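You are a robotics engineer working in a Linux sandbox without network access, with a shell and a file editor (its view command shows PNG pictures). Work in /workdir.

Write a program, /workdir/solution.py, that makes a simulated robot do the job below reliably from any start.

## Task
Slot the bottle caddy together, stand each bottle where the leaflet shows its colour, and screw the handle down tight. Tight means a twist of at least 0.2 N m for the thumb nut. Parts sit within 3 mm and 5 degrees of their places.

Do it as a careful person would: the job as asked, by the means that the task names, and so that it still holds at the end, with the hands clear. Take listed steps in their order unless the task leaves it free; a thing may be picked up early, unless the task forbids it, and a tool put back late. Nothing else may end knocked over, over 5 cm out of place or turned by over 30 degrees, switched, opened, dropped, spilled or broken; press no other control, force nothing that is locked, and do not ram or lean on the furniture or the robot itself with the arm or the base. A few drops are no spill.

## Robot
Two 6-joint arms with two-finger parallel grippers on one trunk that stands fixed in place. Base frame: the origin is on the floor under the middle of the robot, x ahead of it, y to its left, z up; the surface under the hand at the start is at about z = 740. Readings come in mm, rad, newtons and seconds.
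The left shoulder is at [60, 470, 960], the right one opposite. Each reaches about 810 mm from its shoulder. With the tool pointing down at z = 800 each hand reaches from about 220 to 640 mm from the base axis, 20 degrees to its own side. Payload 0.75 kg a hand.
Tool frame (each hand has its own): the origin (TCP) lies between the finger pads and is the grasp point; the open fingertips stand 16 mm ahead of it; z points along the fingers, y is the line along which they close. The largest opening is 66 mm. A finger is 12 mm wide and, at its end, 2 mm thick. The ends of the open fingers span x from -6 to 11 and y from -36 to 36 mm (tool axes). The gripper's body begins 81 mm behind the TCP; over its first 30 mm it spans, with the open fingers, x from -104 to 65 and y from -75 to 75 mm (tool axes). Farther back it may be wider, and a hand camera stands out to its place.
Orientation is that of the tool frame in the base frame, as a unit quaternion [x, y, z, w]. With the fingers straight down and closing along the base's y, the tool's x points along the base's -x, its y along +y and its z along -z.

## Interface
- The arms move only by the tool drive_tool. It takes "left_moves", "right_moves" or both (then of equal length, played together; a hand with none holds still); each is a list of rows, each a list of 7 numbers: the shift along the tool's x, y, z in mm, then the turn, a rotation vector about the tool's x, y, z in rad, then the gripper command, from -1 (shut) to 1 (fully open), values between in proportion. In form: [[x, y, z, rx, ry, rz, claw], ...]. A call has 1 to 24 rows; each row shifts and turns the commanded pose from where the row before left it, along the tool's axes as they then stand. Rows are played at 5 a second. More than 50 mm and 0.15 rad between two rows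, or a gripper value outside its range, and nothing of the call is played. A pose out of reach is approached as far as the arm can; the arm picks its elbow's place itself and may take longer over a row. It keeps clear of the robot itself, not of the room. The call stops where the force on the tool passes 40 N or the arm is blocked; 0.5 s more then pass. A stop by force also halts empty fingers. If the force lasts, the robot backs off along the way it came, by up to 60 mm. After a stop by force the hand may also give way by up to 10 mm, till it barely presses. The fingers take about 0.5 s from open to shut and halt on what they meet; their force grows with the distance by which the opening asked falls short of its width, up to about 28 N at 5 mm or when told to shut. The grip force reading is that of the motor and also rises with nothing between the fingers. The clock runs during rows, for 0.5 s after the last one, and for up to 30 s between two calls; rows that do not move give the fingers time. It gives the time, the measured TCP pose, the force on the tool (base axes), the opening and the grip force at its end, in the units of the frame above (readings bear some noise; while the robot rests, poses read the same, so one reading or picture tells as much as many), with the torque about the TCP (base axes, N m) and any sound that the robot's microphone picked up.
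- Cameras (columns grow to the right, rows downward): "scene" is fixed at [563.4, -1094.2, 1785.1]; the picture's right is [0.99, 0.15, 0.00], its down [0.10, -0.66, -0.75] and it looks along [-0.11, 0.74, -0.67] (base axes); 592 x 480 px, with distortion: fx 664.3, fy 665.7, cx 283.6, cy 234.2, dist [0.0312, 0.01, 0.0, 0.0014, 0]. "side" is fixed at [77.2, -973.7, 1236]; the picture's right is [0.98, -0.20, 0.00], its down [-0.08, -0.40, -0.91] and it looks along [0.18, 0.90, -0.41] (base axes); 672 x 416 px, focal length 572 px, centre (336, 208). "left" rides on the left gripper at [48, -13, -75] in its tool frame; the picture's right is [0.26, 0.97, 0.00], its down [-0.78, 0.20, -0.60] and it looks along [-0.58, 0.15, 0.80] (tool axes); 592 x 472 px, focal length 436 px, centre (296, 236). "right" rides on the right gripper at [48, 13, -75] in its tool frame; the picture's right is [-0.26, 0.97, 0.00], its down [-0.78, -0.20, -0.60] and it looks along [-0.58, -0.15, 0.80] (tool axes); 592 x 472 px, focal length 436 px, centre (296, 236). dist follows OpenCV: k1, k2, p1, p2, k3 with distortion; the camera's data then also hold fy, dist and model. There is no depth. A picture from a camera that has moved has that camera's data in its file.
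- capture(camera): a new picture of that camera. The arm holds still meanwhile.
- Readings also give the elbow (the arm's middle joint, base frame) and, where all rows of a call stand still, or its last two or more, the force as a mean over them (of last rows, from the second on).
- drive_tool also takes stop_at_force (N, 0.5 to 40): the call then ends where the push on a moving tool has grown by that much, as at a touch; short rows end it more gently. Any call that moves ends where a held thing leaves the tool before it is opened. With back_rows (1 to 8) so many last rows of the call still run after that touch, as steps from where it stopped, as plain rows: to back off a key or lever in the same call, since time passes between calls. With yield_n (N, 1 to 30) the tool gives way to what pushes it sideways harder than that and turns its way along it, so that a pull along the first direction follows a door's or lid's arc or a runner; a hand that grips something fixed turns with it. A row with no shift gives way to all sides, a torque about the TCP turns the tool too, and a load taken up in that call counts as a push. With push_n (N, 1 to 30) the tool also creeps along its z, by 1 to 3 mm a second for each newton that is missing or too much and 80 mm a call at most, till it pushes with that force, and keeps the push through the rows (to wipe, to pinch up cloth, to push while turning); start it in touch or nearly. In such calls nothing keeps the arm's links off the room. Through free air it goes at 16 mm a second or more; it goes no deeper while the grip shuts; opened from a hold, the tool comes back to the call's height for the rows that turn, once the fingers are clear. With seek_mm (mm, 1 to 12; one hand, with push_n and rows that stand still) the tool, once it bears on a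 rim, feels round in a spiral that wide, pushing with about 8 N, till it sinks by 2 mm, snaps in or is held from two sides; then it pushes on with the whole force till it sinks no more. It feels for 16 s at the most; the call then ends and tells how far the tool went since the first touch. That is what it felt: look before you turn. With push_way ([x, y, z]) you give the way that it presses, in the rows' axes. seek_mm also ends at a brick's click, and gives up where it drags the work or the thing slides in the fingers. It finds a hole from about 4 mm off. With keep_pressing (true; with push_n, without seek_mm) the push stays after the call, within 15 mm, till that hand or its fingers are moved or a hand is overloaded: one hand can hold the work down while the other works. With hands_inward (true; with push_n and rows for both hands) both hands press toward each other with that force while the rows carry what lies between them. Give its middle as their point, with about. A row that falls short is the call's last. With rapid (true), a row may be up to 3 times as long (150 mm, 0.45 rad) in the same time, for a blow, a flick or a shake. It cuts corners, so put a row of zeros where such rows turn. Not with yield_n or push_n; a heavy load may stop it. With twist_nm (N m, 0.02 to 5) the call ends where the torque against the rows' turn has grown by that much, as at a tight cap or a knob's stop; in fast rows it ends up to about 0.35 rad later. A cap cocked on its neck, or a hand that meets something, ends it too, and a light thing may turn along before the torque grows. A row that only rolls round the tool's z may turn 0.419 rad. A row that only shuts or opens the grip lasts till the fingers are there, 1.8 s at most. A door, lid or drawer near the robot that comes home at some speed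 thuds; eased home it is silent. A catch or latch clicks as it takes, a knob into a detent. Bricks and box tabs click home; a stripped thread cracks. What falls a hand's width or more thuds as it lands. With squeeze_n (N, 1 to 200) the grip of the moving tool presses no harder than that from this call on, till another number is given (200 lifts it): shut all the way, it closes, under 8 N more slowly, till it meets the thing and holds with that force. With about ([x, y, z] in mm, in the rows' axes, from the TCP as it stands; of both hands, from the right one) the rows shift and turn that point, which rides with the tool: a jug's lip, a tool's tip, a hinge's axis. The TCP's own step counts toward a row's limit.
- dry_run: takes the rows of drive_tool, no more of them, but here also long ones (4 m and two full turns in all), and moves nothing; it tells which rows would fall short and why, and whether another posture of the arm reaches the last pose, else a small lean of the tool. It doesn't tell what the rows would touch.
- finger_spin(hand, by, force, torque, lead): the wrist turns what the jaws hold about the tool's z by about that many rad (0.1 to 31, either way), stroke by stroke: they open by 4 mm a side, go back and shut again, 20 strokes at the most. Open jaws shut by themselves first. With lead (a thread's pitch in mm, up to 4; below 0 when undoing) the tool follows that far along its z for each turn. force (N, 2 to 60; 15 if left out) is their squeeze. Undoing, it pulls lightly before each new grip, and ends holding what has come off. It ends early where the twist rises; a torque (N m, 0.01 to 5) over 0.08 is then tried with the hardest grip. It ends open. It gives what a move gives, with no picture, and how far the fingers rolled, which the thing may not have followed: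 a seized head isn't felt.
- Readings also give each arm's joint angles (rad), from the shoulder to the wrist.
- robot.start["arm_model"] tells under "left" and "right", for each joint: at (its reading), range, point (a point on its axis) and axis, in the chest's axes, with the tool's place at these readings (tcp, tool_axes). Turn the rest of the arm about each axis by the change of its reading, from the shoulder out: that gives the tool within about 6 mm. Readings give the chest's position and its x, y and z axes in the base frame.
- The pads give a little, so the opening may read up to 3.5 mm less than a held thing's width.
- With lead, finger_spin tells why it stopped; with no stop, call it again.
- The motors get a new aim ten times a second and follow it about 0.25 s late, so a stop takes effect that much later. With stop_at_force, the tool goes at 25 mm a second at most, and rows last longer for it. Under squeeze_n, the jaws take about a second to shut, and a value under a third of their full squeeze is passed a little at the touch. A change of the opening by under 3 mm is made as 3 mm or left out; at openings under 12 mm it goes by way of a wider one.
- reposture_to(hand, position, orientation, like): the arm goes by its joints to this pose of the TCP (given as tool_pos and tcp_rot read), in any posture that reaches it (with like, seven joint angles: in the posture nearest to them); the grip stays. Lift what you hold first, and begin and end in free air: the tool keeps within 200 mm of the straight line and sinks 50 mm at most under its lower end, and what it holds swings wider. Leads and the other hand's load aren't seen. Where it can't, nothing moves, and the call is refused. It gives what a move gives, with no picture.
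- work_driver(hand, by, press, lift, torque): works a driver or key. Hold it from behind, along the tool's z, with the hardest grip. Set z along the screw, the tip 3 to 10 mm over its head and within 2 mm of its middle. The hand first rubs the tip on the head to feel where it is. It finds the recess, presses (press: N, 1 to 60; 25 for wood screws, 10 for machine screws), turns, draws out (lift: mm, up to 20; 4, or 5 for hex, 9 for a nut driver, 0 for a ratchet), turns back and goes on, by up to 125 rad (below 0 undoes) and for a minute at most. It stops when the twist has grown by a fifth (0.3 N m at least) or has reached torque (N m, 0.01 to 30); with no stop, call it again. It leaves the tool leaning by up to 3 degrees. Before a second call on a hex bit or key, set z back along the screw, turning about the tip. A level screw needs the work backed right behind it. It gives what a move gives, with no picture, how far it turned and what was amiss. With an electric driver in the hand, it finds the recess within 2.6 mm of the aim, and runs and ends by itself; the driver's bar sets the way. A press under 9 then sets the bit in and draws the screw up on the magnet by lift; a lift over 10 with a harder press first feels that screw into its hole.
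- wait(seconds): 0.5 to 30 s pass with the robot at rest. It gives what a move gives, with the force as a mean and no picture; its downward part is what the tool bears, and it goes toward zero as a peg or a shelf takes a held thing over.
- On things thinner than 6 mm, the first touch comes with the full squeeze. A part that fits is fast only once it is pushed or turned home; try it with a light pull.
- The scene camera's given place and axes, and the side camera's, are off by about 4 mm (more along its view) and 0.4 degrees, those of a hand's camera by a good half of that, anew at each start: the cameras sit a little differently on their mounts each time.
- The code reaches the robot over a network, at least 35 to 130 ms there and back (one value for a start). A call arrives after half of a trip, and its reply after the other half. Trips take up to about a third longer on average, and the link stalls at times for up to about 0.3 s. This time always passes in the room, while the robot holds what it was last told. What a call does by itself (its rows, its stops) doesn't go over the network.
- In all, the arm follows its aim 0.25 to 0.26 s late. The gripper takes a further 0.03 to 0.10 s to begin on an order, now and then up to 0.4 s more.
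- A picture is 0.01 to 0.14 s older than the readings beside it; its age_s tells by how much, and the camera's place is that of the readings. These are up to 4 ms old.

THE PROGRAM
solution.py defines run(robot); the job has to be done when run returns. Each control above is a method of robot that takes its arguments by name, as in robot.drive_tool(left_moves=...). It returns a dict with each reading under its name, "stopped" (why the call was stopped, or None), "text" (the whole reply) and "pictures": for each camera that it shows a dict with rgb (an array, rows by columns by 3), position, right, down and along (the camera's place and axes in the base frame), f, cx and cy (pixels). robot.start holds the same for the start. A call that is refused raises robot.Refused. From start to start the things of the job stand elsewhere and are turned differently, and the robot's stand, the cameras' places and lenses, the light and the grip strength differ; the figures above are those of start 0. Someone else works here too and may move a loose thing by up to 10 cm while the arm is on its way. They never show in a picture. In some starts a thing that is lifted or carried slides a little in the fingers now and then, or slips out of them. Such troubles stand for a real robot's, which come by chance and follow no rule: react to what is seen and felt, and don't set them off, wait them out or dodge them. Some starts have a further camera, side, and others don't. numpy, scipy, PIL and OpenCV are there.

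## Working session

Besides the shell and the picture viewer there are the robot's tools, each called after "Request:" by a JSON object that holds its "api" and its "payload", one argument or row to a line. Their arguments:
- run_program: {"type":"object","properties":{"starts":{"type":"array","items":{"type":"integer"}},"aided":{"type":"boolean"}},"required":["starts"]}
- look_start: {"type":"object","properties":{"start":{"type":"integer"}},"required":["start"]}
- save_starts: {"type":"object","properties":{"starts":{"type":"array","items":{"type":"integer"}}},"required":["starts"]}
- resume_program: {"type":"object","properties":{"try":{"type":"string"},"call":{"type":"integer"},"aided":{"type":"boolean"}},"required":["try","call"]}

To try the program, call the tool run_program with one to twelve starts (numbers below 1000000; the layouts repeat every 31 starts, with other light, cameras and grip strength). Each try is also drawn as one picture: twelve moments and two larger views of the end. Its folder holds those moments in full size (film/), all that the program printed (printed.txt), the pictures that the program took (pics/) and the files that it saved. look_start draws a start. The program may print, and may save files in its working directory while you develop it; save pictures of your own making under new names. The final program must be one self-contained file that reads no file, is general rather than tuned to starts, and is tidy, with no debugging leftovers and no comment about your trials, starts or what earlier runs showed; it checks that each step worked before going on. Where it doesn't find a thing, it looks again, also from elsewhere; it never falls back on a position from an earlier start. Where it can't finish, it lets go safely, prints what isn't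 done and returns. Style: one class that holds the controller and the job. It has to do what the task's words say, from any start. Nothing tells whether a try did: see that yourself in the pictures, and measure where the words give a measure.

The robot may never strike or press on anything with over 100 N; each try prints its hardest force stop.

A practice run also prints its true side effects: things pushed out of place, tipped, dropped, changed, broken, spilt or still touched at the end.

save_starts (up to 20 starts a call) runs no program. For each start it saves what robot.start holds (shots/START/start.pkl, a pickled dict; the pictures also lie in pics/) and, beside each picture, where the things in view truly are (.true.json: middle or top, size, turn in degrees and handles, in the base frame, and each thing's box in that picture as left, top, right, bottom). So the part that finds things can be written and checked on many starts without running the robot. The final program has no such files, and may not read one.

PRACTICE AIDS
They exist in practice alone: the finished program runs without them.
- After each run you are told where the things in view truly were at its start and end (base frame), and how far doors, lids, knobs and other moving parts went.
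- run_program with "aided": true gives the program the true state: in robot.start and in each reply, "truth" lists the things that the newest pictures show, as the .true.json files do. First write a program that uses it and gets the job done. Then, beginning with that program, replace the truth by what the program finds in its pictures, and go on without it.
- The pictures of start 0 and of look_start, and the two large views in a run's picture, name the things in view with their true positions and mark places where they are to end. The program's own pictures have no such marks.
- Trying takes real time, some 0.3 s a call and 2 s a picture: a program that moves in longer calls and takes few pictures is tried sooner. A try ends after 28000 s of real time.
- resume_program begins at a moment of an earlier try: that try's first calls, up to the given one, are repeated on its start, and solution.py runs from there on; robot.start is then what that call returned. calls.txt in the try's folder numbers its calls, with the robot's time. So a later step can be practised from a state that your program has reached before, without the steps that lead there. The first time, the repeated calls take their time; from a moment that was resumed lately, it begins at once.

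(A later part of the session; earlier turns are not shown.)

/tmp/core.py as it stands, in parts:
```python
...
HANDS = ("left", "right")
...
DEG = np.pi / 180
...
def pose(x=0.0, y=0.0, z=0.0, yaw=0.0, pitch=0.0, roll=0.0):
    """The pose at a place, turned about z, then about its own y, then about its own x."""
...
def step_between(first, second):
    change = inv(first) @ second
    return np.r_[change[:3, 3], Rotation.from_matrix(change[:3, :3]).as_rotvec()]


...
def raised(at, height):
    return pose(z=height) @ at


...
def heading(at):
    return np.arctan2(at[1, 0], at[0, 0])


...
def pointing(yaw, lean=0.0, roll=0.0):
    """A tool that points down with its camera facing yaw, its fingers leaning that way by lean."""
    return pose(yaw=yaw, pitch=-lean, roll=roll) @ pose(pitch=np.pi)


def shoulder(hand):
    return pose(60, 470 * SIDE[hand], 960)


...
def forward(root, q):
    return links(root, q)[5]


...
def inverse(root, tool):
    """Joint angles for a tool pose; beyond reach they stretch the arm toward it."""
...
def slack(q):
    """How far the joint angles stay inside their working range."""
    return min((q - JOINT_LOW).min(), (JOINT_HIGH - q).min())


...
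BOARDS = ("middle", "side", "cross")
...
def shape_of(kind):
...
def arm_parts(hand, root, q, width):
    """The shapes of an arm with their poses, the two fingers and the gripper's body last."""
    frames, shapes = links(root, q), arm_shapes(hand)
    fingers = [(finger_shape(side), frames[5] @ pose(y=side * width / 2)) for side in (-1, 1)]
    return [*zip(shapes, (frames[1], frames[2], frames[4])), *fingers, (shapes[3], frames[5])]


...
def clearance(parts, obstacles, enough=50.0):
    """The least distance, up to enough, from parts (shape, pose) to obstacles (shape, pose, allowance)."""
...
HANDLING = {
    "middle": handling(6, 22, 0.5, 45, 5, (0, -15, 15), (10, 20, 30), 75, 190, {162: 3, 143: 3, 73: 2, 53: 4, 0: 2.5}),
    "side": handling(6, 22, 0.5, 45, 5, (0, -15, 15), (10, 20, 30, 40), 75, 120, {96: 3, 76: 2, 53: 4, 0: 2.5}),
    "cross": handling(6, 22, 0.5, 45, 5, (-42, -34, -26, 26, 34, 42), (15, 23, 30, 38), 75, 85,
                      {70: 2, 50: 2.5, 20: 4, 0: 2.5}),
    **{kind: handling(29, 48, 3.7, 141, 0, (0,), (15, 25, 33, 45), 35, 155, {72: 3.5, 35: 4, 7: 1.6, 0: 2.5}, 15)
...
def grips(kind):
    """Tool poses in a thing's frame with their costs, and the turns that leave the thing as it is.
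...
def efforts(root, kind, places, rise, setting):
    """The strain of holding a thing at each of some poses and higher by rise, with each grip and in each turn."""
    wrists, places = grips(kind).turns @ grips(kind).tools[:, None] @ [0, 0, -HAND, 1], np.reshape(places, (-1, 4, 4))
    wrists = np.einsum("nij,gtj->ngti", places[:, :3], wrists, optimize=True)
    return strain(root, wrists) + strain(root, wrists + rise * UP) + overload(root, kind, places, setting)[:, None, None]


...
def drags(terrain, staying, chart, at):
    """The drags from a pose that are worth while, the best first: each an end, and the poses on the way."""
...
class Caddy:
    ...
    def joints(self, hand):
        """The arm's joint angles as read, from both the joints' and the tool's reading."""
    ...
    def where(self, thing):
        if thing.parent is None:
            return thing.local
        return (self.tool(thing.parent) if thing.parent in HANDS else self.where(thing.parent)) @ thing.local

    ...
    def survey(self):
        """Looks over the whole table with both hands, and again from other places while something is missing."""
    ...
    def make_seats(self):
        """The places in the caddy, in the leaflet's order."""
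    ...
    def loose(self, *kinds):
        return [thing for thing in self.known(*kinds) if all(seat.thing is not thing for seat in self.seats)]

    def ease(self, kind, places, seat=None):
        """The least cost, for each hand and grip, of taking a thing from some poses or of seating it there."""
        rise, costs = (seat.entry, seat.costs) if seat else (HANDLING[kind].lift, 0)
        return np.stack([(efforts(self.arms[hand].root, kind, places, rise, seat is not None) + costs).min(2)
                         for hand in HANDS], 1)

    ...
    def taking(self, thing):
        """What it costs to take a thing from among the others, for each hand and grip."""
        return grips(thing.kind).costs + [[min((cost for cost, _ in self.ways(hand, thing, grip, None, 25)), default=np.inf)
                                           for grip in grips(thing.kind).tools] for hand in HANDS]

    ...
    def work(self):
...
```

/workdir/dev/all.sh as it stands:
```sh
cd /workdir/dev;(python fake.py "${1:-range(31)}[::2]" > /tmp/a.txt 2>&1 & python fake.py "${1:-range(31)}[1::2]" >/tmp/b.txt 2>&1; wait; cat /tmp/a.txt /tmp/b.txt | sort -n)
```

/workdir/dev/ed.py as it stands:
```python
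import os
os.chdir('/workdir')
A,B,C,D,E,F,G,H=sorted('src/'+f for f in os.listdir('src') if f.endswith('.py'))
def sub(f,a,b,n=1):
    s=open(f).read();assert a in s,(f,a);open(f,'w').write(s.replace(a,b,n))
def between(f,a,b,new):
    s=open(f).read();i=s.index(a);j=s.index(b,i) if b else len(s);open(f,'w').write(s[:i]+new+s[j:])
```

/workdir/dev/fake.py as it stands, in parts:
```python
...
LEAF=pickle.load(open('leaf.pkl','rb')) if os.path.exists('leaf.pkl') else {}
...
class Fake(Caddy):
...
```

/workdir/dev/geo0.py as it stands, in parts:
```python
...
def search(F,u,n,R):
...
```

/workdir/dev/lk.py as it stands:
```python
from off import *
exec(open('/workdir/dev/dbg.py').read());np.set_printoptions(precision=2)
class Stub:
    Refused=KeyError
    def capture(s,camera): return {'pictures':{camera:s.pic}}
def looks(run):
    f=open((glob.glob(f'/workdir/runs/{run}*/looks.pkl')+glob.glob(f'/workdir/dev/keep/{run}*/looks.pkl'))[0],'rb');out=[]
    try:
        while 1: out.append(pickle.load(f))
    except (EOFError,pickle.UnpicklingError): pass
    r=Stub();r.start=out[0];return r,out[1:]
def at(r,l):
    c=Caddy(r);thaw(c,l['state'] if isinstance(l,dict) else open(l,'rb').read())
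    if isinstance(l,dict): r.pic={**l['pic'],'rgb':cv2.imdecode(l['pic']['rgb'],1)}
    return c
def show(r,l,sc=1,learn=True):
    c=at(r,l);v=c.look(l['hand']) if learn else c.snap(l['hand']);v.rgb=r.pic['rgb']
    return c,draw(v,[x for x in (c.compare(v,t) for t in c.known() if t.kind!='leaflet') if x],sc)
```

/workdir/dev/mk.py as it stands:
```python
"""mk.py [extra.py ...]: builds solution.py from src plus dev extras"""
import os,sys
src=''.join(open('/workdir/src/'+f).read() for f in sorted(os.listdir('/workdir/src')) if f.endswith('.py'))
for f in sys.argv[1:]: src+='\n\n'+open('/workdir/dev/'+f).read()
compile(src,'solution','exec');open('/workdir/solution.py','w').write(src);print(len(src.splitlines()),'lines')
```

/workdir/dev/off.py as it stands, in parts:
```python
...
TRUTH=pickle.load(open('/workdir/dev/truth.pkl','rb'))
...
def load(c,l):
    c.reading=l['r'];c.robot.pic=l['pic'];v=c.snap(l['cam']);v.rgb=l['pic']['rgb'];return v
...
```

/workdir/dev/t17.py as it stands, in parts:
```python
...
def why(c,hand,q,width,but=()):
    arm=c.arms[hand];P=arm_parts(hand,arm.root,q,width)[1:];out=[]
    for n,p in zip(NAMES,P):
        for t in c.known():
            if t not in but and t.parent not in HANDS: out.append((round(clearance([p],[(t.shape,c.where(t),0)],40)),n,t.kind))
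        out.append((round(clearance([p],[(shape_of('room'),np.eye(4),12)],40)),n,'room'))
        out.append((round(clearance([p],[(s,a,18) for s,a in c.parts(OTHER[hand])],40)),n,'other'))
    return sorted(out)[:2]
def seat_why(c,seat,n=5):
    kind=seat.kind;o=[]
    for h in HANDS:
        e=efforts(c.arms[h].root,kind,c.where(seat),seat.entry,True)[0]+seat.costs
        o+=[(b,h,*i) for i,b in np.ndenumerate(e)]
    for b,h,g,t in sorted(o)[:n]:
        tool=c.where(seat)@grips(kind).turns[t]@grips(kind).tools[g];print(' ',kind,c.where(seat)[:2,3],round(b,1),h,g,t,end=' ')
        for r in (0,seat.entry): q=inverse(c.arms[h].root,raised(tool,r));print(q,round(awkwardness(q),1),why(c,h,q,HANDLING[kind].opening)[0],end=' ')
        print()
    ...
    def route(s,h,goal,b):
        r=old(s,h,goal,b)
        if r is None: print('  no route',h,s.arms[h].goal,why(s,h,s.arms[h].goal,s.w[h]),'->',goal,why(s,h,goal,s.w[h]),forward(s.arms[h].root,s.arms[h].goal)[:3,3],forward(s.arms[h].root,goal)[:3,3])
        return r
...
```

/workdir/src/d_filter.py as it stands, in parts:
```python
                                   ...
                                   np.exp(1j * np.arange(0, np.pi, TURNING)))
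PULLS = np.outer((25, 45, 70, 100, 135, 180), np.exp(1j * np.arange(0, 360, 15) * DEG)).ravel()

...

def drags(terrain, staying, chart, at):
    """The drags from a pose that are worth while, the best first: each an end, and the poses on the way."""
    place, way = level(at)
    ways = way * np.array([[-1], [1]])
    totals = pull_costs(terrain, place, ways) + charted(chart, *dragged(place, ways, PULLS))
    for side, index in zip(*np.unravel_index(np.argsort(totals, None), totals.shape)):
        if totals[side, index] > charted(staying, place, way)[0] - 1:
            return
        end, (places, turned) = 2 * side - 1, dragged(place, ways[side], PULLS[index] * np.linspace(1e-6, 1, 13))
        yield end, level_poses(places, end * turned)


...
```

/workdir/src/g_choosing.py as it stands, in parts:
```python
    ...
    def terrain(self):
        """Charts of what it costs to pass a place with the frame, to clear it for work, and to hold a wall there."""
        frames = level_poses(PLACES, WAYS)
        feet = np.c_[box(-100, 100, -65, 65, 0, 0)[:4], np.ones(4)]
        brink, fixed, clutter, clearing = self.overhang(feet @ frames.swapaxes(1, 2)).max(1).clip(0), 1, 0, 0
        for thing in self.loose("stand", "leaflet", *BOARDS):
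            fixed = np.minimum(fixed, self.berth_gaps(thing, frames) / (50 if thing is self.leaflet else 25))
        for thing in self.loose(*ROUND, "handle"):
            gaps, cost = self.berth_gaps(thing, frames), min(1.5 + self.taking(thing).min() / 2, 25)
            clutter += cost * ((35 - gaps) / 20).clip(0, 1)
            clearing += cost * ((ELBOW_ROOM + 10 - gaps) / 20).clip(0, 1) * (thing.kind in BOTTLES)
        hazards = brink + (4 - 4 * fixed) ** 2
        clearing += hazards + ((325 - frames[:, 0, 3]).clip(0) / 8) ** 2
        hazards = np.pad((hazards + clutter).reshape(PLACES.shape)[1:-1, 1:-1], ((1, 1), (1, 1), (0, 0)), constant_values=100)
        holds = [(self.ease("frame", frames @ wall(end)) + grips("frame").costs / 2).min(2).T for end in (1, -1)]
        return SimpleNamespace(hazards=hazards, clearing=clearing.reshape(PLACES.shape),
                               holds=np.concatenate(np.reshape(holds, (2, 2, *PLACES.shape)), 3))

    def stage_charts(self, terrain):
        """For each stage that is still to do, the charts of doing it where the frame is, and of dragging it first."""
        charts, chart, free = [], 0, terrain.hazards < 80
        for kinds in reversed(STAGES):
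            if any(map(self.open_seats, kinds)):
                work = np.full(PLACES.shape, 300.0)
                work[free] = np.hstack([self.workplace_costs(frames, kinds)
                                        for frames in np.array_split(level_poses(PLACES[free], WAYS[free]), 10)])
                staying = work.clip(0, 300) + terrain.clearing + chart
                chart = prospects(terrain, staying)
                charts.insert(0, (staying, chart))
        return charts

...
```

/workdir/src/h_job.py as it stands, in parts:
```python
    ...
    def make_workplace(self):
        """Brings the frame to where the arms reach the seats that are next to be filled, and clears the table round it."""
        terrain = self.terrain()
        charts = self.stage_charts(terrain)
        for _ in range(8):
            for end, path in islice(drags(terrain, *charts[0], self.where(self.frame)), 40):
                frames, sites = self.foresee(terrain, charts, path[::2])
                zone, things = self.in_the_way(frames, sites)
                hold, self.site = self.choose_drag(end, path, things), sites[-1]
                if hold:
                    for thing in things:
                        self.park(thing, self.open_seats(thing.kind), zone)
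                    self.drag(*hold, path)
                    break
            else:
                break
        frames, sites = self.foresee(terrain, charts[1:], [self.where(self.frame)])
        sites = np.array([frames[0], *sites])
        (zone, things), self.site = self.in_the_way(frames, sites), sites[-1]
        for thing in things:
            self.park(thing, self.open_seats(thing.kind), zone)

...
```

```bash
cd /workdir/dev && ./py t17.py [9] x | cut -c1-330; cat > /tmp/t.py <<'EOF'
from t17 import *
c=Fake(9,TRUTH[9],LEAF.get(9));c.survey();c.seats=c.make_seats()
for t in c.loose(*BOARDS): print(t.kind,c.taking(t).min(1),c.ease(t.kind,c.where(t))[0].min(1))
EOF
./py /tmp/t.py
```

```text
  no route right [-0.58  0.17  2.47  0.5   0.57  1.09] [(15, 'body', 'ginger'), (16, 'f+', 'ginger')] -> [ 0.94  0.51  1.15  0.06  1.32 -0.33] [(26, 'f+', 'frame'), (26, 'f-', 'frame')] [ 298.21 -563.1   790.47] [366.   -35.76 968.54]
9 13s (508,-108,4) P cidR0:0 P nutR15:2 DR(477,-53,162) P nutR15:2 DR(437,-35,160) DR(427,-20,165) DR(412,-28,170) DR(427,-20,165) DR(412,-28,170) DR(427,-20,165) DR(412,-28,170) midL30:16 sidL10:6  FAIL no hand can take a side board to its place @fill
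  side [400.   -94.92] 0.2 right 1 1 [ 0.89  0.68  1.45 -0.19  0.94  1.18] 0.1 (-12, 'body', 'other') [ 0.89  0.51  1.31 -0.16  1.24  1.12] 0.1 (-5, 'body', 'other') 
  side [400.   -94.92] 0.3 right 1 0 [ 0.78  0.79  1.23  0.15  1.23 -2.25] 0.3 (-13, 'body', 'other') [ 0.78  0.65  1.07  0.14  1.52 -2.2 ] 0.4 (9, 'f-', 'other') 
  side [400.   -94.92] 0.4 right 19 1 [ 0.87  0.7   1.41 -0.19  0.95  1.14] 0.1 (-10, 'body', 'other') [ 0.87  0.54  1.27 -0.16  1.25  1.09] 0.1 (6, 'body', 'other') 
  side [400.   -94.92] 0.4 right 19 0 [ 0.8   0.76  1.28  0.16  1.2  -2.23] 0.3 (-16, 'body', 'other') [ 0.8   0.62  1.13  0.14  1.49 -2.18] 0.4 (3, 'body', 'other') 
  side [400.   -94.92] 1.0 right 20 1 [ 0.93  0.67  1.5  -0.42  0.85  1.36] 0.1 (-12, 'body', 'other') [ 0.93  0.49  1.38 -0.34  1.13  1.23] 0.1 (-5, 'body', 'other') 
side [3.63  inf] [  0.   105.62]
side [3.64  inf] [  0.   161.55]
middle [3.65  inf] [  0.   419.93]
cross [4.37  inf] [  0.   190.18]
cross [9.56  inf] [  1.79 289.24]
```

```bash
cd /workdir/dev && python - <<'EOF'
s=open('t17.py').read()
s=s.replace("    for h in HANDS:\n        e=","    for h in HANDS[:1 if kind in BOARDS else 2]:\n        e=")
s=s.replace("        print()\nif","        print('take',[round(c.taking(t)[HANDS.index(h),g],1) for t in c.loose(kind)])\nif")
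s=s.replace("        out.append((round(clearance([p],[(s,a,18)","        if not but: out.append((round(clearance([p],[(s,a,18)").replace("HANDLING[kind].opening)[0]","HANDLING[kind].opening,[None])[0]").replace("if r is None:","if r is None and b<20:")
open('t17.py','w').write(s)
EOF
./py t17.py [9] x | cut -c1-330
```

```text
9 13s (508,-108,4) P cidR0:0 P nutR15:2 DR(477,-53,162) P nutR15:2 DR(437,-35,160) DR(427,-20,165) DR(412,-28,170) DR(427,-20,165) DR(412,-28,170) DR(427,-20,165) DR(412,-28,170) midL30:16 sidL10:6  FAIL no hand can take a side board to its place @fill
  side [400.   -94.92] 37.1 left 22 1 [-1.18  1.16  0.64  0.68  1.03 -1.27] inf (9, 'body', 'frame') [-1.18  1.07  0.43  0.6   1.28 -1.07] inf (40, 'body', 'bitter') take [4.2]
  side [400.   -94.92] 87.0 left 3 1 [-1.16  1.2   0.51  0.47  1.17 -1.11] inf (7, 'body', 'frame') [-1.16  1.15  0.2   0.43  1.49 -0.95] inf (40, 'body', 'bitter') take [2.7]
  side [400.   -94.92] 136.7 left 21 1 [-1.14  1.35  0.2   0.44  1.3  -1.02] inf (16, 'body', 'frame') [-1.14  1.16  0.2   0.42  1.48 -0.93] inf (40, 'body', 'bitter') take [2.8]
  side [400.   -94.92] 157.4 left 11 1 [-1.13  1.33  0.2   0.29  1.42 -0.97] inf (5, 'body', 'frame') [-1.13  1.13  0.2   0.28  1.6  -0.92] inf (40, 'body', 'bitter') take [1.7]
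  side [400.   -94.92] 209.2 left 2 1 [-1.11  1.33  0.2   0.28  1.41 -0.96] inf (9, 'body', 'frame') [-1.11  1.14  0.2   0.28  1.6  -0.9 ] inf (40, 'body', 'bitter') take [1.6]
```

```bash
cd /workdir/dev && cat > /tmp/e.py <<'EOF'
from ed import *
sub(D,'def drags(terrain, staying, chart, at):\n    """The drags from a pose that are worth while,','def drags(terrain, staying, chart, at, gain=2.0):\n    """The drags from a pose that gain enough,')
sub(D,'[0] - 1:\n            return','[0] - gain:\n            return')
sub(D,'(25, 45, 70, 100, 135, 180)','(15, 30, 50, 75, 105, 140, 180)')
sub(H,'''        for _ in range(8):
            for end, path in islice(drags(terrain, *charts[0], self.where(self.frame)), 40):''','''        for count in range(10):
            for end, path in islice(drags(terrain, *charts[0], self.where(self.frame), 1 + count), 40):''')
sub(G,'staying = work.clip(0, 300) +','staying = 1.5 * work.clip(0, 300) +')
sub(G,'.clip(0) / 8) ** 2\n','.clip(0) / 8) ** 2 + (frames[:, 1, 3] / 70) ** 2\n')
EOF
./py /tmp/e.py; sed -i 's/fake.py "\([^"]*\)"/t17.py "\1" x/g' all.sh; sed -i 's/ | sort -n//' all.sh; sed -i 's/def seat_why(c,seat,n=5)/def seat_why(c,seat,n=2)/' t17.py; time bash all.sh | cut -c1-330
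```

```text
0 26s (486,37,161) P bitR0:0 P ginR0:0 P cidR15:1 P nutR0:1 P nutL15:1 DL(385,67,162) midL0:6 sidL10:5 sidL10:1 croL15:13 croL30:9 DR(383,-48,124) DR(336,-83,99) cidR15:1 cidR0:0 bitR0:1 bitR15:1 ginR25:4 ginR0:2 hanL20:7 nutR0:3 nutL0:4  ok
2 30s (479,170,121) P bitR0:0 P ginR0:0 P cidR15:1 P bitR0:0 P nutR0:0 DL(400,215,136) DL(340,121,96) midL0:6 sidL10:5 sidL10:1 croL15:12 croL30:7 DR(347,-59,93) cidR15:1 cidR15:1 bitR0:1 bitR15:2 ginR25:5 P ginR45:8 ginR0:2 hanL20:4 nutR0:3 P nutL15:3 nutL0:3  ok
4 16s (441,127,79) P bitR0:0 P ginR15:1 P ginR0:0 P nutL15:1 DL(345,94,121) midL0:6 sidL10:5  FAIL no hand can take a side board to its place @fill
  side [286.8   59.21] 0.2 left 1 0 [-1.07  0.53  1.73  0.01  0.71 -0.04] 0.0 (25, 'body', 'frame') [-1.07  0.33  1.6   0.01  1.03 -0.04] 0.1 (40, 'body', 'bitter') take [inf]
  side [286.8   59.21] 0.2 left 1 1 [-1.06  0.72  1.36 -0.01  1.23  3.11] inf (25, 'body', 'frame') [-1.06  0.56  1.22 -0.01  1.53  3.11] inf (40, 'body', 'bitter') take [inf]
6 20s (510,-20,44) P nutR0:2 P nutL0:1 DL(393,-53,81) DL(375,-19,90) midL20:8 sidL30:10 sidL10:1 croL30:15 croL23:9 DR(370,-48,88) cidR25:1 cidR15:1 bitR0:1 bitR25:2 ginR33:6 ginR0:2 hanL20:4 nutL0:3 nutR0:3  ok
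8 14s (390,40,90) P bitR0:0 P ginR0:0 P cidR15:1 midL0:7 sidL10:10  FAIL no hand can take a side board to its place @fill
  side [322.  40.] 0.2 left 1 0 [-0.99  0.63  1.53 -0.13  0.83  0.67] 0.1 (25, 'body', 'frame') [-0.99  0.46  1.4  -0.11  1.14  0.62] 0.1 (40, 'body', 'bitter') take [inf]
  side [322.  40.] 0.4 left 19 0 [-1.    0.67  1.46 -0.12  0.86  0.64] 0.1 (24, 'body', 'frame') [-1.    0.5   1.33 -0.1   1.17  0.6 ] 0.1 (40, 'body', 'bitter') take [inf]
10 27s (544,-16,14) P ginR33:4 P bitR0:0 P ginR0:0 P nutR15:1 P nutR15:1 DR(447,37,170) DL(428,66,160) midL20:7 sidL10:6 sidL20:3 croL30:12 croL23:10 DR(467,-63,126) DR(419,-152,168) DR(390,-149,170) cidR15:1 cidR0:0 bitR25:2 bitR25:3 ginR0:2 ginR15:3 P hanL43:21 P hanL43:17 P hanL43:17 P hanL43:17 P hanL43:17 P hanL43:17 P hanL
  handle [ 389.99 -149.47] 2.0 right 10 0 [ 0.67  0.54  1.25  0.13  1.47 -2.31] 0.4 (14, 'f+', 'cider') [ 0.67  0.51  1.14  0.13  1.6  -2.3 ] 0.4 (40, 'body', 'bitter') take [inf]
  handle [ 389.99 -149.47] 2.0 right 10 1 [ 0.89  0.31  1.63 -0.17  1.13  1.13] 0.1 (14, 'f+', 'cider') [ 0.89  0.26  1.54 -0.16  1.26  1.11] 0.1 (40, 'body', 'bitter') take [inf]
12 23s (580,-68,169) P ginR15:1 P cidR0:0 DR(402,-57,175) DR(358,-43,0) DR(343,-40,179) midL30:15 sidL10:5 sidR40:18 croL30:11 croL23:8 DR(354,-100,155) cidR15:1 cidR0:0 bitR25:2 bitR0:1 ginR0:2 ginR15:3 hanL40:7 nutR0:4 nutR0:7  ok
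14 24s (459,141,4) P ginR15:1 P nutR0:2 P nutR0:1 DL(473,38,45) DL(371,53,87) midL0:6 sidL10:6 sidL10:1 croL15:13 croL23:9 DR(386,-48,93) cidR25:2 cidR15:1 bitR15:2 bitR33:8 ginR33:7 ginR33:11 hanL20:4 nutR0:3 P nutR30:5 nutL0:10  ok
16 24s (468,-35,76) P ginR0:0 P ginR0:0 P nutR15:1 P nutL15:1 DL(391,-32,109) DR(336,26,90) midL0:6 sidL10:5 sidL10:1 croL15:12 croL23:9 DR(336,-79,90) cidR15:1 cidR0:0 bitR0:1 bitR15:1 ginR25:5 ginR0:2 hanL20:8 nutL0:3 nutR0:3  ok
18 20s (522,-112,42) P cidR0:0 P ginR0:0 P nutR15:4 DR(421,-209,43) DR(361,-116,83) DL(366,-11,86) midL20:7 sidL30:10 sidL10:1 croL15:13 croL30:9 DL(354,-84,89) cidR15:1 cidR0:0 bitR0:1 bitR15:1 ginR25:4 ginR0:2 P  FAIL can't move the handle aside @fill/park/park
  handle [354.15 -84.1 ] 2.0 right 10 0 [ 0.84  0.34  1.58  0.13  1.1  -0.78] 0.1 (14, 'f+', 'cider') [ 0.84  0.3   1.49  0.12  1.23 -0.76] 0.1 (40, 'body', 'bitter') take [inf]
  handle [354.15 -84.1 ] 2.3 right 0 0 [ 0.92  0.49  1.32  0.    1.32 -0.64] 0.1 (11, 'f+', 'cider') [ 0.92  0.46  1.22  0.    1.46 -0.64] 0.1 (40, 'body', 'bitter') take [inf]
20 22s (431,-19,155) P ginR0:0 P nutL0:3 DL(455,34,130) DR(376,23,98) midL20:6 sidL20:7 sidL10:1 croL15:14 croL23:9 DR(335,-51,81) cidR15:1 cidR15:1 bitR0:1 bitR33:5 ginR25:5 ginR0:3 hanL20:3 nutL0:3 P nutL30:4 nutR0:4  ok
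22 23s (471,131,112) P ginR25:1 P cidR25:1 P ginR33:7 midL10:6 sidL10:6 sidL0:2 croL15:12 croL23:9 DR(460,-35,93) DL(438,-57,104) DR(430,-59,100) cidR33:2 cidR15:1 bitR15:3 P bitR45:12 bitR25:3 ginR33:9 ginR0:3 hanL30:5 P nutL45:9 nutR0:6 P nutL30:3 nutL0:7  ok
24 28s (529,130,4) P ginR0:0 P cidR15:1 P ginR0:0 P nutL15:1 DL(354,95,10) midL0:6 sidL0:6 sidL10:1 croL23:12 croL15:8 P bitR0:0 DL(443,34,50) DL(333,8,90) DR(333,-67,90) cidR15:1 cidR0:0 bitR0:1 bitR15:1 ginR25:5 ginR0:2 hanL20:3 nutL0:4 nutR0:3  ok
26 26s (488,69,164) P cidR0:0 P bitR25:1 P ginR15:1 P nutR0:3 P nutR0:0 DL(416,89,164) midL0:6 sidL10:5 sidL10:2 croL30:11 croL30:8 DL(409,-12,26) DR(369,-148,57) DL(328,-142,75) cidR0:0 cidR15:1 bitR0:1 bitR15:1 ginR15:3 ginR15:3 P hanL33:14 hanL40:11 nutR0:4 nutR0:3  ok
28 25s (535,34,171) P cidR0:0 P ginR0:0 P nutL30:3 P nutR15:2 DL(410,87,162) midL0:6 sidL10:5 sidL10:2 croL30:11 croL30:7 DL(396,48,180) DR(415,-52,41) DL(330,-48,73) cidR15:1 cidR15:1 bitR0:1 bitR25:2 ginR25:5 ginR0:3 P hanL33:10 hanL30:8 nutL0:3 nutR0:3  ok
30 22s (503,-15,20) P ginR0:0 P nutR15:2 P nutL0:1 DR(439,-83,34) DL(375,-1,75) DL(334,-5,93) midL20:6 sidL20:7 sidL10:1 croL15:13 croL23:9 DR(335,-55,92) cidR15:1 cidR0:1 bitR0:1 bitR15:2 ginR25:5 ginR0:2 hanL20:4 nutR0:3 nutL0:3  ok
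1 25s (442,146,90) P cidR0:0 P bitR0:0 P ginR15:1 P nutL0:0 DL(379,93,122) midL0:6 sidL10:5 sidL10:1 croL23:12 croL30:7 DR(345,-46,92) cidR15:1 cidR15:1 bitR0:1 bitR25:2 ginR25:5 ginR0:2 hanL20:3 P nutL30:5 nutR0:4 nutL0:3  ok
3 18s (485,244,103) !slack-0.06 P cidR0:0 P ginL15:1 P cidL15:1 P bitR0:0 P P ginR33:6  FAIL can't move the nut aside @make_workplace/park/park
  middle [485. 244.] 1.0 left 16 1 [-0.4   0.58  1.67 -0.43  0.73  1.25] 0.1 (23, 'body', 'frame') [-0.4   0.32  1.4  -0.3   1.22  1.02] 0.1 (40, 'body', 'bitter') take [6.1]
  middle [485. 244.] 1.3 left 1 1 [-0.43  0.59  1.61 -0.19  0.84  1.03] 0.1 (15, 'body', 'frame') [-0.43  0.36  1.32 -0.14  1.36  0.93] 0.1 (40, 'body', 'bitter') take [4.7]
  no route right [ 0.92  0.47  1.9  -0.35  0.84 -1.19] [(24, 'f-', 'frame'), (38, 'body', 'room')] -> [ 0.46  0.14  2.5  -0.12  0.76 -0.23] [(9, 'body', 'bitter'), (16, 'f-', 'bitter')] [ 336.47 -189.47  793.47] [ 242.53 -397.47  793.47]
  no route left [-0.96  0.82  1.09 -0.26  0.97  0.78] [(8, 'f+', 'middle'), (8, 'f-', 'middle')] -> [-0.36  0.52  1.66 -0.59  1.1   1.99] [(18, 'f+', 'side'), (18, 'f-', 'side')] [369.15 -41.86 833.52] [432.07 223.88 846.09]
5 17s (489,-119,76) P ginR0:0 P nutR0:5 P nutR15:6 DR(441,-88,51) DL(377,-42,84) DL(369,-42,87) midL20:11 sidL30:14  FAIL the left arm finds no clear way @fill/pick/pick/take_hold/take_hold/travel
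  side [437.07 -45.19] 7.1 left 21 0 [-0.85  1.03  0.84 -0.45  0.93  0.98] 2.1 (16, 'body', 'frame') [-0.85  0.92  0.66 -0.38  1.2   0.84] 0.5 (40, 'body', 'bitter') take [7.1, 7.1]
  side [437.07 -45.19] 7.6 left 22 0 [-0.81  0.97  1.03 -0.74  0.76  1.26] 1.2 (9, 'body', 'frame') [-0.81  0.81  0.93 -0.6   0.97  1.04] 0.1 (38, 'body', 'frame') take [inf, inf]
7 25s (458,-24,94) P ginR15:1 P cidR15:1 P nutL15:1 DL(412,-64,118) DR(332,19,96) midL10:6 sidL10:5 sidL10:1 croL15:12 croL15:9 DR(335,-56,94) cidR15:1 cidR15:1 bitR0:1 bitR15:1 ginR25:5 ginR0:3 hanL20:3 P nutL30:5 nutR0:4 nutL0:4  ok
9 21s (508,-108,4) P cidR0:0 P nutR15:2 DR(431,-35,158) DR(428,-26,162) DR(433,-20,158) DR(420,-20,160) midL20:15 sidL10:6 sidL40:13 croL30:18 croL30:11 DR(458,-148,127) DR(432,-158,138) cidR15:1 cidR0:0 bitR25:3 bitR0:1 ginR0:2 ginR15:3 P hanL33:12 P hanL33:7 P hanL33:7 P hanL33:7 P hanL33:7 P hanL33:7 P hanL33:7 P hanL33:7 P h
  handle [ 431.63 -158.15] 2.0 right 10 0 [ 0.58  0.54  1.25  0.17  1.4  -1.87] 0.3 (14, 'f+', 'cider') [ 0.58  0.51  1.15  0.17  1.53 -1.85] 0.3 (40, 'body', 'bitter') take [inf]
  handle [ 431.63 -158.15] 2.0 right 10 1 [ 0.82  0.48  1.36 -0.18  1.31  1.6 ] 0.2 (14, 'f+', 'cider') [ 0.82  0.44  1.26 -0.18  1.44  1.57] 0.2 (40, 'body', 'bitter') take [inf]
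11 26s (549,-20,11) P ginL0:0 P cidR15:1 P ginR0:0 P nutL0:0 DR(419,54,163) midL20:7 sidL10:5 sidL20:4 croL30:11 croL30:7 DL(411,84,152) DR(377,-21,112) cidR25:2 cidR33:4 bitR15:4 bitR25:3 ginL15:3 ginR0:3 hanL20:5 P nutR45:13 nutR0:3 nutL0:2  ok
13 23s (471,-13,80) P ginR0:0 P cidR0:0 P nutL0:0 DL(369,45,118) midL0:6 sidL10:5 sidL10:1 croL15:14 croL30:7 DR(343,-63,95) cidR15:1 cidR0:1 bitR0:1 bitR15:2 ginR25:5 ginR0:2 P hanL33:17 hanL20:4 P nutL45:12 nutR0:4 nutL0:3  ok
15 22s (601,55,106) P bitR0:0 P ginR15:1 P nutR15:3 DL(517,51,138) DR(420,80,110) midL10:6 sidL10:5 sidL10:1 croL23:12 croL15:9 DR(390,-35,89) cidR25:2 P cidR45:9 cidR25:2 bitR15:1 bitR25:3 ginR33:8 ginR0:2 P hanL33:13 hanL30:7 nutL0:6 nutR0:3  ok
17 26s (514,61,108) P cidR0:0 P ginR15:1 P bitR15:1 P nutL15:1 P nutR15:1 DL(399,59,147) midL0:6 sidL0:5 sidL0:9 croL30:12 croL30:7 DR(335,-22,105) cidR25:1 cidR15:1 bitR15:2 bitR25:2 ginR33:6 ginR0:2 hanL10:3 nutR0:3 nutL0:3  ok
19 24s (443,38,88) P cidR0:0 P ginR0:0 P nutL15:1 DR(401,32,70) DL(343,26,95) midL10:6 sidL10:5 sidL10:1 croL15:12 croL15:8 DR(330,-75,88) cidR15:1 cidR0:0 bitR0:1 bitR15:1 ginR25:5 ginR0:2 hanL20:6 nutL0:3 P nutL15:5 nutR0:5  ok
21 20s (501,1,16) P ginL0:0 P nutR0:1 DR(426,-125,45) DL(342,-67,87) DL(329,-24,93) midL20:7 sidL20:8 sidL10:1 croL15:15 croL23:9 cidR25:1 cidR15:1 bitR0:1 bitR25:2 ginL15:3 ginR0:2 hanL0:5 nutR0:2 nutL0:5  ok
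23 23s (597,-43,12) P cidR15:1 P bitR0:0 P ginR0:0 P nutR15:3 DR(436,-115,21) DR(437,-204,52) DR(377,-100,90) DL(373,-71,91) DR(369,-58,90) midL20:18 sidL30:28 sidL20:2 croL15:13 croL38:20 cidR25:1 cidR15:1 bitR0:1 bitR33:7 ginR33:6 ginR0:2 hanL20:4 P nutL15:2 nutL0:4 nutR0:3  ok
25 27s (549,-40,175) P bitR0:0 P ginL0:0 P cidR0:0 P nutL0:0 DR(411,49,155) midL10:7 sidL0:5 sidL20:8 croL30:12 croL30:7 DR(342,-23,113) cidR25:2 cidR15:1 bitR15:2 bitR25:2 ginL15:3 ginR0:2 hanL10:3 P nutL30:4 nutR0:5 nutL0:2  ok
27 21s (540,119,165) P ginR15:1 P ginR0:0 DL(413,48,14) DR(417,-64,54) DL(357,43,91) midL0:6 sidL10:5 sidL10:1 croL23:12 croL23:8 DR(358,-62,91) cidR15:1 P  FAIL can't move the cider aside @fill/park/park
  cider [324.03 -62.84] 0.5 right 1 18 [ 1.09  0.45  1.53 -0.27  1.05  1.19] 0.1 (32, 'f+', 'cider') [ 1.09  0.35  1.15 -0.23  1.51  1.07] 0.2 (40, 'body', 'bitter') take [inf]
  cider [324.03 -62.84] 0.5 right 1 19 [ 1.07  0.42  1.58 -0.23  0.97  0.91] 0.1 (26, 'f-', 'cider') [ 1.07  0.31  1.21 -0.19  1.43  0.8 ] 0.1 (40, 'body', 'bitter') take [inf]
29 23s (435,27,96) P ginR0:0 DL(392,54,112) midL10:6 sidL10:5 sidL10:1 croL23:13 croL23:8 DR(343,-38,85) cidR25:2 cidR15:1 bitR0:1 P bitR45:14 bitR25:2 ginR25:6 ginR0:2 hanL20:3 P nutL45:11 nutL0:3 nutR0:2  ok
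real	6m11.200s
user	11m38.424s
sys	0m7.607s
```

```bash
cd /workdir/dev && cat > t20.py <<'EOF'
from t17 import *
def take_why(c,t,n=4,hands=HANDS):
    kind=t.kind;o=[];at=c.where(t);how=HANDLING[kind];print(kind,at[:2,3],round(heading(at)/DEG))
    for h in hands:
        e=efforts(c.arms[h].root,kind,at,how.lift,False)[0]+grips(kind).costs[:,None]
        for (g,k),b in np.ndenumerate(e):
            if b<40:
                tool=at@grips(kind).turns[k]@grips(kind).tools[g];Q=[inverse(c.arms[h].root,x) for x in (tool,tool@pose(z=-how.back),raised(tool,how.lift))]
                w=min(why(c,h,q,how.opening,[t])[0] for q in Q);q=min(Q,key=slack)
                o.append((-min(w[0],slack(q)*100),round(b,1),h,g,k,w,q))
    for x in sorted(o,key=lambda x:x[0])[:n]: print('  ',*x[1:])
if __name__=='__main__':
  for st,kind in eval(sys.argv[1]):
    c=Fake(st,TRUTH[st],LEAF.get(st));c.survey();print(st)
    for t in c.loose(kind): take_why(c,t)
EOF
./py t20.py "[(4,'side'),(8,'side'),(18,'handle'),(27,'cider')]"
```

```text
4
side [227.26 392.39] -104
   2.0 left 25 1 (4, 'f-', 'side') [ 0.19  0.12  2.66 -0.74  0.74 -0.49]
   2.0 left 12 0 (3, 'body', 'room') [ 0.17  0.11  2.67 -0.74  0.74  2.64]
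   1.9 left 7 1 (1, 'body', 'room') [ 0.12  0.11  2.69 -0.79  0.72 -0.5 ]
   1.0 left 24 1 (1, 'body', 'room') [ 0.03  0.02  2.7  -0.61  0.61 -0.75]
side [264.13 383.19] -104
   0.0 left 0 0 (8, 'f+', 'middle') [-0.4   0.04  2.58 -0.    0.52  1.41]
   0.0 left 0 1 (8, 'f+', 'side') [-0.4   0.04  2.58  0.    0.52 -1.73]
   0.2 left 5 0 (8, 'f+', 'middle') [-0.56  0.07  2.55  0.3   0.6   1.  ]
   0.2 left 5 1 (8, 'f+', 'side') [-0.24  0.05  2.59 -0.35  0.53 -1.26]
8
side [204.57 325.74] -83
   1.0 left 11 1 (-13, 'f+', 'room') [-0.97  0.2   2.39  0.21  0.87 -2.82]
   0.8 left 2 1 (-15, 'f+', 'room') [-0.95  0.17  2.44  0.22  0.85 -2.81]
   0.8 left 6 0 (-15, 'f-', 'room') [-0.95  0.18  2.43  0.22  0.85  0.33]
   0.3 left 10 1 (-15, 'f+', 'room') [-0.91  0.11  2.5   0.14  0.7  -2.72]
side [242.28 330.37] -83
   0.0 left 0 0 (8, 'f+', 'middle') [-0.65  0.06  2.55 -0.    0.53  0.79]
   0.0 left 0 1 (8, 'f+', 'side') [-0.65  0.06  2.55  0.    0.53 -2.35]
   0.2 left 5 0 (8, 'f+', 'middle') [-0.75  0.13  2.46  0.17  0.7   0.55]
   0.1 left 9 0 (8, 'f+', 'middle') [-0.6   0.03  2.59 -0.    0.52  0.84]
18
handle [623. 170.] -100
   6.5 left 59 0 (-3, 'body', 'cross') [-0.29  1.08  0.98 -0.88  0.88  1.58]
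   6.5 left 55 0 (-4, 'f-', 'cross') [-0.34  1.1   0.86 -0.61  0.95  1.33]
   6.4 left 47 1 (-6, 'body', 'cross') [-0.29  1.09  0.99 -0.89  0.88 -1.54]
   6.2 left 51 1 (-6, 'body', 'cross') [-0.33  1.1   0.88 -0.62  0.94 -1.8 ]
27
cider [654. -90.] 0
   9.6 right 8 15 (15, 'body', 'ginger') [0.51 0.92 0.9  0.35 0.58 2.65]
   13.2 right 4 4 (23, 'f+', 'bitter') [ 0.46  1.03  0.67  0.56  0.83 -0.84]
   12.3 right 8 16 (14, 'f-', 'bitter') [0.46 1.01 0.73 0.58 0.8  2.27]
   10.3 right 4 3 (12, 'body', 'bitter') [ 0.52  0.94  0.85  0.33  0.61 -0.47]
cider [ 541. -348.] 0
   0.0 right 0 0 (40, 'body', 'bitter') [ 0.25  0.57  1.33 -0.    1.24  0.25]
   0.0 right 0 1 (40, 'body', 'bitter') [ 0.25  0.57  1.33  0.    1.24 -0.01]
   0.0 right 0 2 (40, 'body', 'bitter') [ 0.25  0.57  1.33  0.    1.24 -0.28]
   0.0 right 0 3 (40, 'body', 'bitter') [ 0.25  0.57  1.33  0.    1.24 -0.54]
```

```bash
cd /workdir && cat dev/p_body.py; grep -l dry_run dev/*.py; grep -rh -i "robot itself\|own body\|trunk\|itself" runs/*/log.txt runs/*/printed.txt 2>/dev/null | cut -c1-420 | head -8
```

```text
import re
def GO(c):
    out=[];rng=np.random.default_rng(0)
    for k in range(420):
        h='left' if k%5 else 'right';s=SIDE[h];now=forward(shoulder(h),c.joints(h))
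        x,y=rng.uniform(185,300),rng.uniform(-60,560);yaw=rng.uniform(-150,150)*DEG;lean=rng.choice([0,0,15,-15,30,-30])*DEG
        top=pose(x,s*y,960)@pointing(yaw,lean)
        if min(slack(inverse(shoulder(h),raised(top,-d))) for d in (0,200))<.05: continue
        P=[now,top]+[raised(top,-10*i) for i in range(1,23)];claw=float(rng.choice([-.33,.45]))
        try: r=c.robot.robot.dry_run(**{h+'_moves':[[*step_between(a,b).round(4).tolist(),claw] for a,b in zip(P,P[1:])]})
        except Exception as e: print(repr(e)[:200]);continue
        out.append((h,top,claw,r['text']))
    pickle.dump(out,open('body.pkl','wb'))
    for o in out[:3]: print(o[3][:600])
dev/m_p.py
dev/p_body.py
```

```bash
cd /workdir && cat dev/fitb.py | cut -c1-260 | head -30; python - <<'EOF'
import pickle
B=pickle.load(open('/workdir/dev/body.pkl','rb'));print(len(B))
for b in B[:3]: print(b[1][:3,3].round(),b[2],b[3][:500])
EOF
cd dev; cat > /tmp/t.py <<'EOF'
from off import *
P=pickle.load(open('/workdir/shots/8/start.pkl','rb'))['pictures'];print(list(P))
print(sorted((t['centre'][0],t['centre'][1],st) for st in range(31) for t in TRUTH[st] if 'side' in t['name'])[:8])
print(sorted((t['centre'][0],t['centre'][1],st) for st in range(31) for t in TRUTH[st] if 'nut' in t['name'])[:4])
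EOF
./py /tmp/t.py
```

```text
from lk import *
from scipy.interpolate import PchipInterpolator as PC
import lk,off
Z=np.array([0,4,84,92,98,104,110,116,122,128,137.]);R=np.array([26,27.8,28,27.2,25.6,23,19.4,15.8,13.7,12.9,12.4])
RIMS=np.array([(14.9,138),(13.6,143.7),(12.2,145),(26.4,1)])
def build(sh):
    z=np.r_[2:86:3,86:126:1,126:137:2.];f=PC(Z,R);sh.outline=np.c_[0*z,0*z,f(z),z,-f(z,1)]
    P=[ring(0,0,r,h,36) for r,h in RIMS];sh.points=np.vstack(P);sh.ways=unit(np.cross(UP,sh.points*[1,1,0]))
    prof=[(25.5,0),(27.6,4),(27.8,88),(24,101),(14.5,117),(12,128),(12,138),(RIMS[0,0]-.1,138),(RIMS[1,0]-.1,143.6),(RIMS[2,0]-.1,144.9)]
    sh.planes=solid([],[(0,0,prof)]).planes
D=[]
for run in ('018_start2','018_start4','016_start2','016_start4'):
    r,L=looks(run)
    for i,l in enumerate(L):
        if i<14 or (run=='018_start2' and i>116 and i%3) or (run=='016_start2' and i<28): continue
        c=at(r,l);v=c.look(l['hand']);del v.chroma,v.colour,v.distance;v.tone=v.tone.astype(np.float16);cam=inv(c.camera(v));items=[]
        for t in v.seen:
            if t.kind in BOTTLES and norm(carry(cam@c.where(t),[0,0,100]))<420:
                sp=c.play(t) if t.parent in HANDS else upright(t.kind,2,0)+np.diag([0,0,.3,1e-5,1e-5,0])
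                items.append([t.shape,cam@c.where(t),sp+np.eye(6)*1e-8,[(o,cam@p,m) for o,p,m in c.scenery(v,[t])]])
        if items and len(D)<150: D.append((v,items))
n=len(Z)+8
for it in range(7):
    for k in BOTTLES: build(shape_of(k))
    H=np.zeros((n,n));g=np.zeros(n);fits=[]
    for v,items in D:
        w=SimpleNamespace(**{**vars(v),'tone':v.tone.astype(np.float32)})
        for item in items:
            sh,A,sp,bl=item;res=refine(w,lambda p:edge_samples(w,sh,p,bl),A,sp,item[4] if len(item)>4 else np.zeros(6)) if 0 else refine(w,lambda p:edge_samples(w,sh,p,bl),A,sp,np.zeros(6))
            if not res or res.fit<.4: continue
231
['scene', 'right', 'left', 'side']
[(204.0, 325.0, 8), (227.0, 393.0, 4), (233.0, 291.0, 17), (233.0, 356.0, 25), (242.0, 330.0, 8), (246.0, 462.0, 3), (256.0, 169.0, 12), (264.0, 384.0, 4)]
[(227.0, -70.0, 8), (234.0, 403.0, 2), (236.0, 83.0, 4), (246.0, -248.0, 12)]Traceback (most recent call last):
  File "<stdin>", line 3, in <module>
TypeError: 'NoneType' object is not subscriptable
```

```bash
cd /workdir && python - <<'EOF'
import pickle,collections,re
B=pickle.load(open('/workdir/dev/body.pkl','rb'));print(B[0]);print(B[-1])
import cv2,numpy as np
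P=pickle.load(open('/workdir/shots/8/start.pkl','rb'))['pictures']
a=P['side']['rgb'];b=P['scene']['rgb'][:416]
cv2.imwrite('view/a.png',cv2.resize(np.hstack([a,b])[:,:,::-1],None,fx=1.3,fy=1.3))
EOF
```

```text
('left', array([[-7.34505414e-01, -5.29782090e-01, -4.24066898e-01,
         2.78526078e+02],
       [-4.58804749e-01,  8.48133797e-01, -2.64891045e-01,
         5.05908458e+02],
       [ 5.00000000e-01,  0.00000000e+00, -8.66025404e-01,
         9.60000000e+02],
       [ 0.00000000e+00,  0.00000000e+00,  0.00000000e+00,
         1.00000000e+00]]), 0.45, None)
('left', array([[-2.44251002e-01, -9.59403598e-01, -1.41018382e-01,
         2.46217645e+02],
       [-8.30867888e-01,  2.82036764e-01, -4.79701799e-01,
         2.29772809e+02],
       [ 5.00000000e-01,  0.00000000e+00, -8.66025404e-01,
         9.60000000e+02],
       [ 0.00000000e+00,  0.00000000e+00,  0.00000000e+00,
         1.00000000e+00]]), -0.33, None)
```

View /workdir/view/a.png

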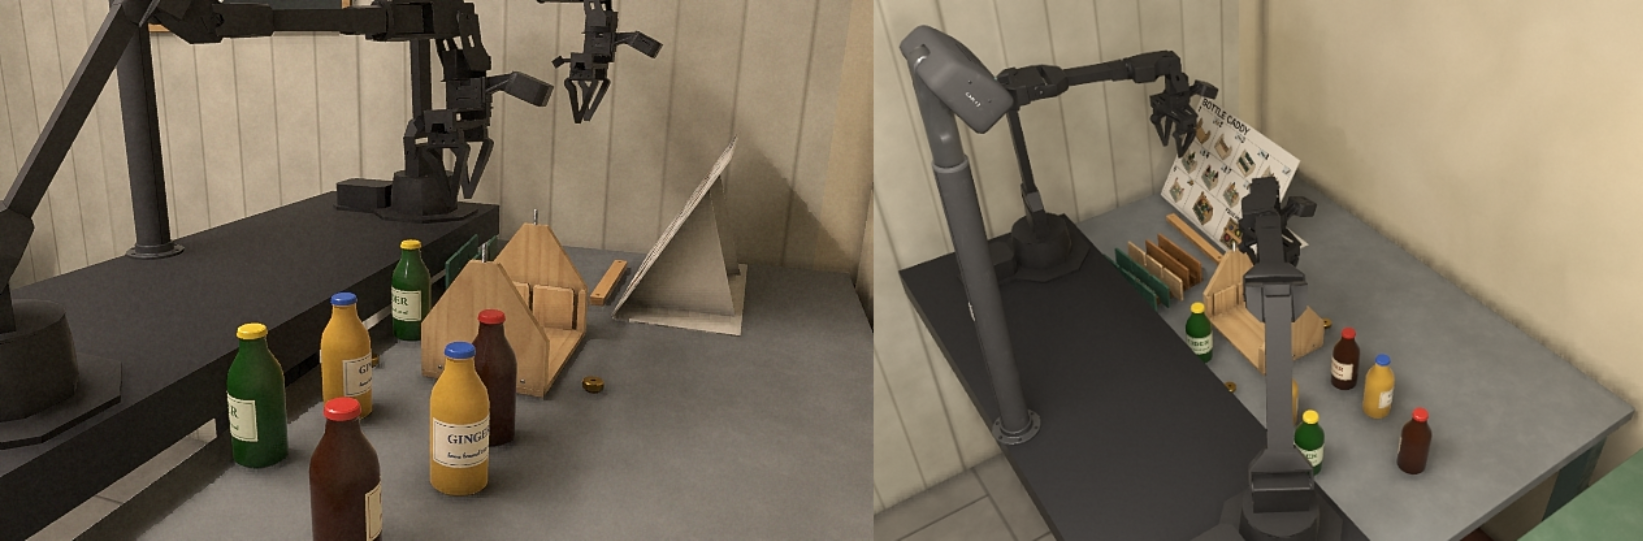

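```bash
cd /workdir/dev && cat > m_b.py <<'EOF'
import re
def MAIN(c):
    h='left';now=forward(shoulder(h),c.joints(h));said=0
    for y,z,yaw,lean,w in [(326,798,90,0,22),(326,798,-90,0,22),(326,798,-90,0,12),(326,806,-90,0,22),(326,798,-90,20,22),(326,798,90,-20,22),(326,798,90,20,22),(392,798,90,0,22),(392,798,90,20,22),(392,798,90,-20,22),(470,798,90,0,22),(70,759,-90,0,48),(70,759,0,0,48),(70,759,-180,20,48)]:
        P=[now,pose(290,y,960)@pointing(yaw*DEG,lean*DEG)]+[pose(x,y,z)@pointing(yaw*DEG,lean*DEG) for x in range(254,169,-4)]
        t=c.robot.robot.dry_run(left_moves=[[*step_between(a,b).round(4).tolist(),2*w/66-1] for a,b in zip(P,P[1:])])['text']
        m=re.search(r'[Rr]ows? (\d+)',t);k=m and int(m.group(1))
        if not said: print(t[:500]);said=1
        gap=k and [round(clearance([p],[(shape_of('room'),np.eye(4),0)])) for p in arm_parts(h,shoulder(h),inverse(shoulder(h),P[k]),w)[3:]]
        print((y,z,yaw,lean,w),k and P[k][0,3],gap,k and round(slack(inverse(shoulder(h),P[k])),2),re.sub(r'\s+',' ',t)[:110])
EOF
python mk.py dbg.py m_b.py
```

```text
2037 lines
```

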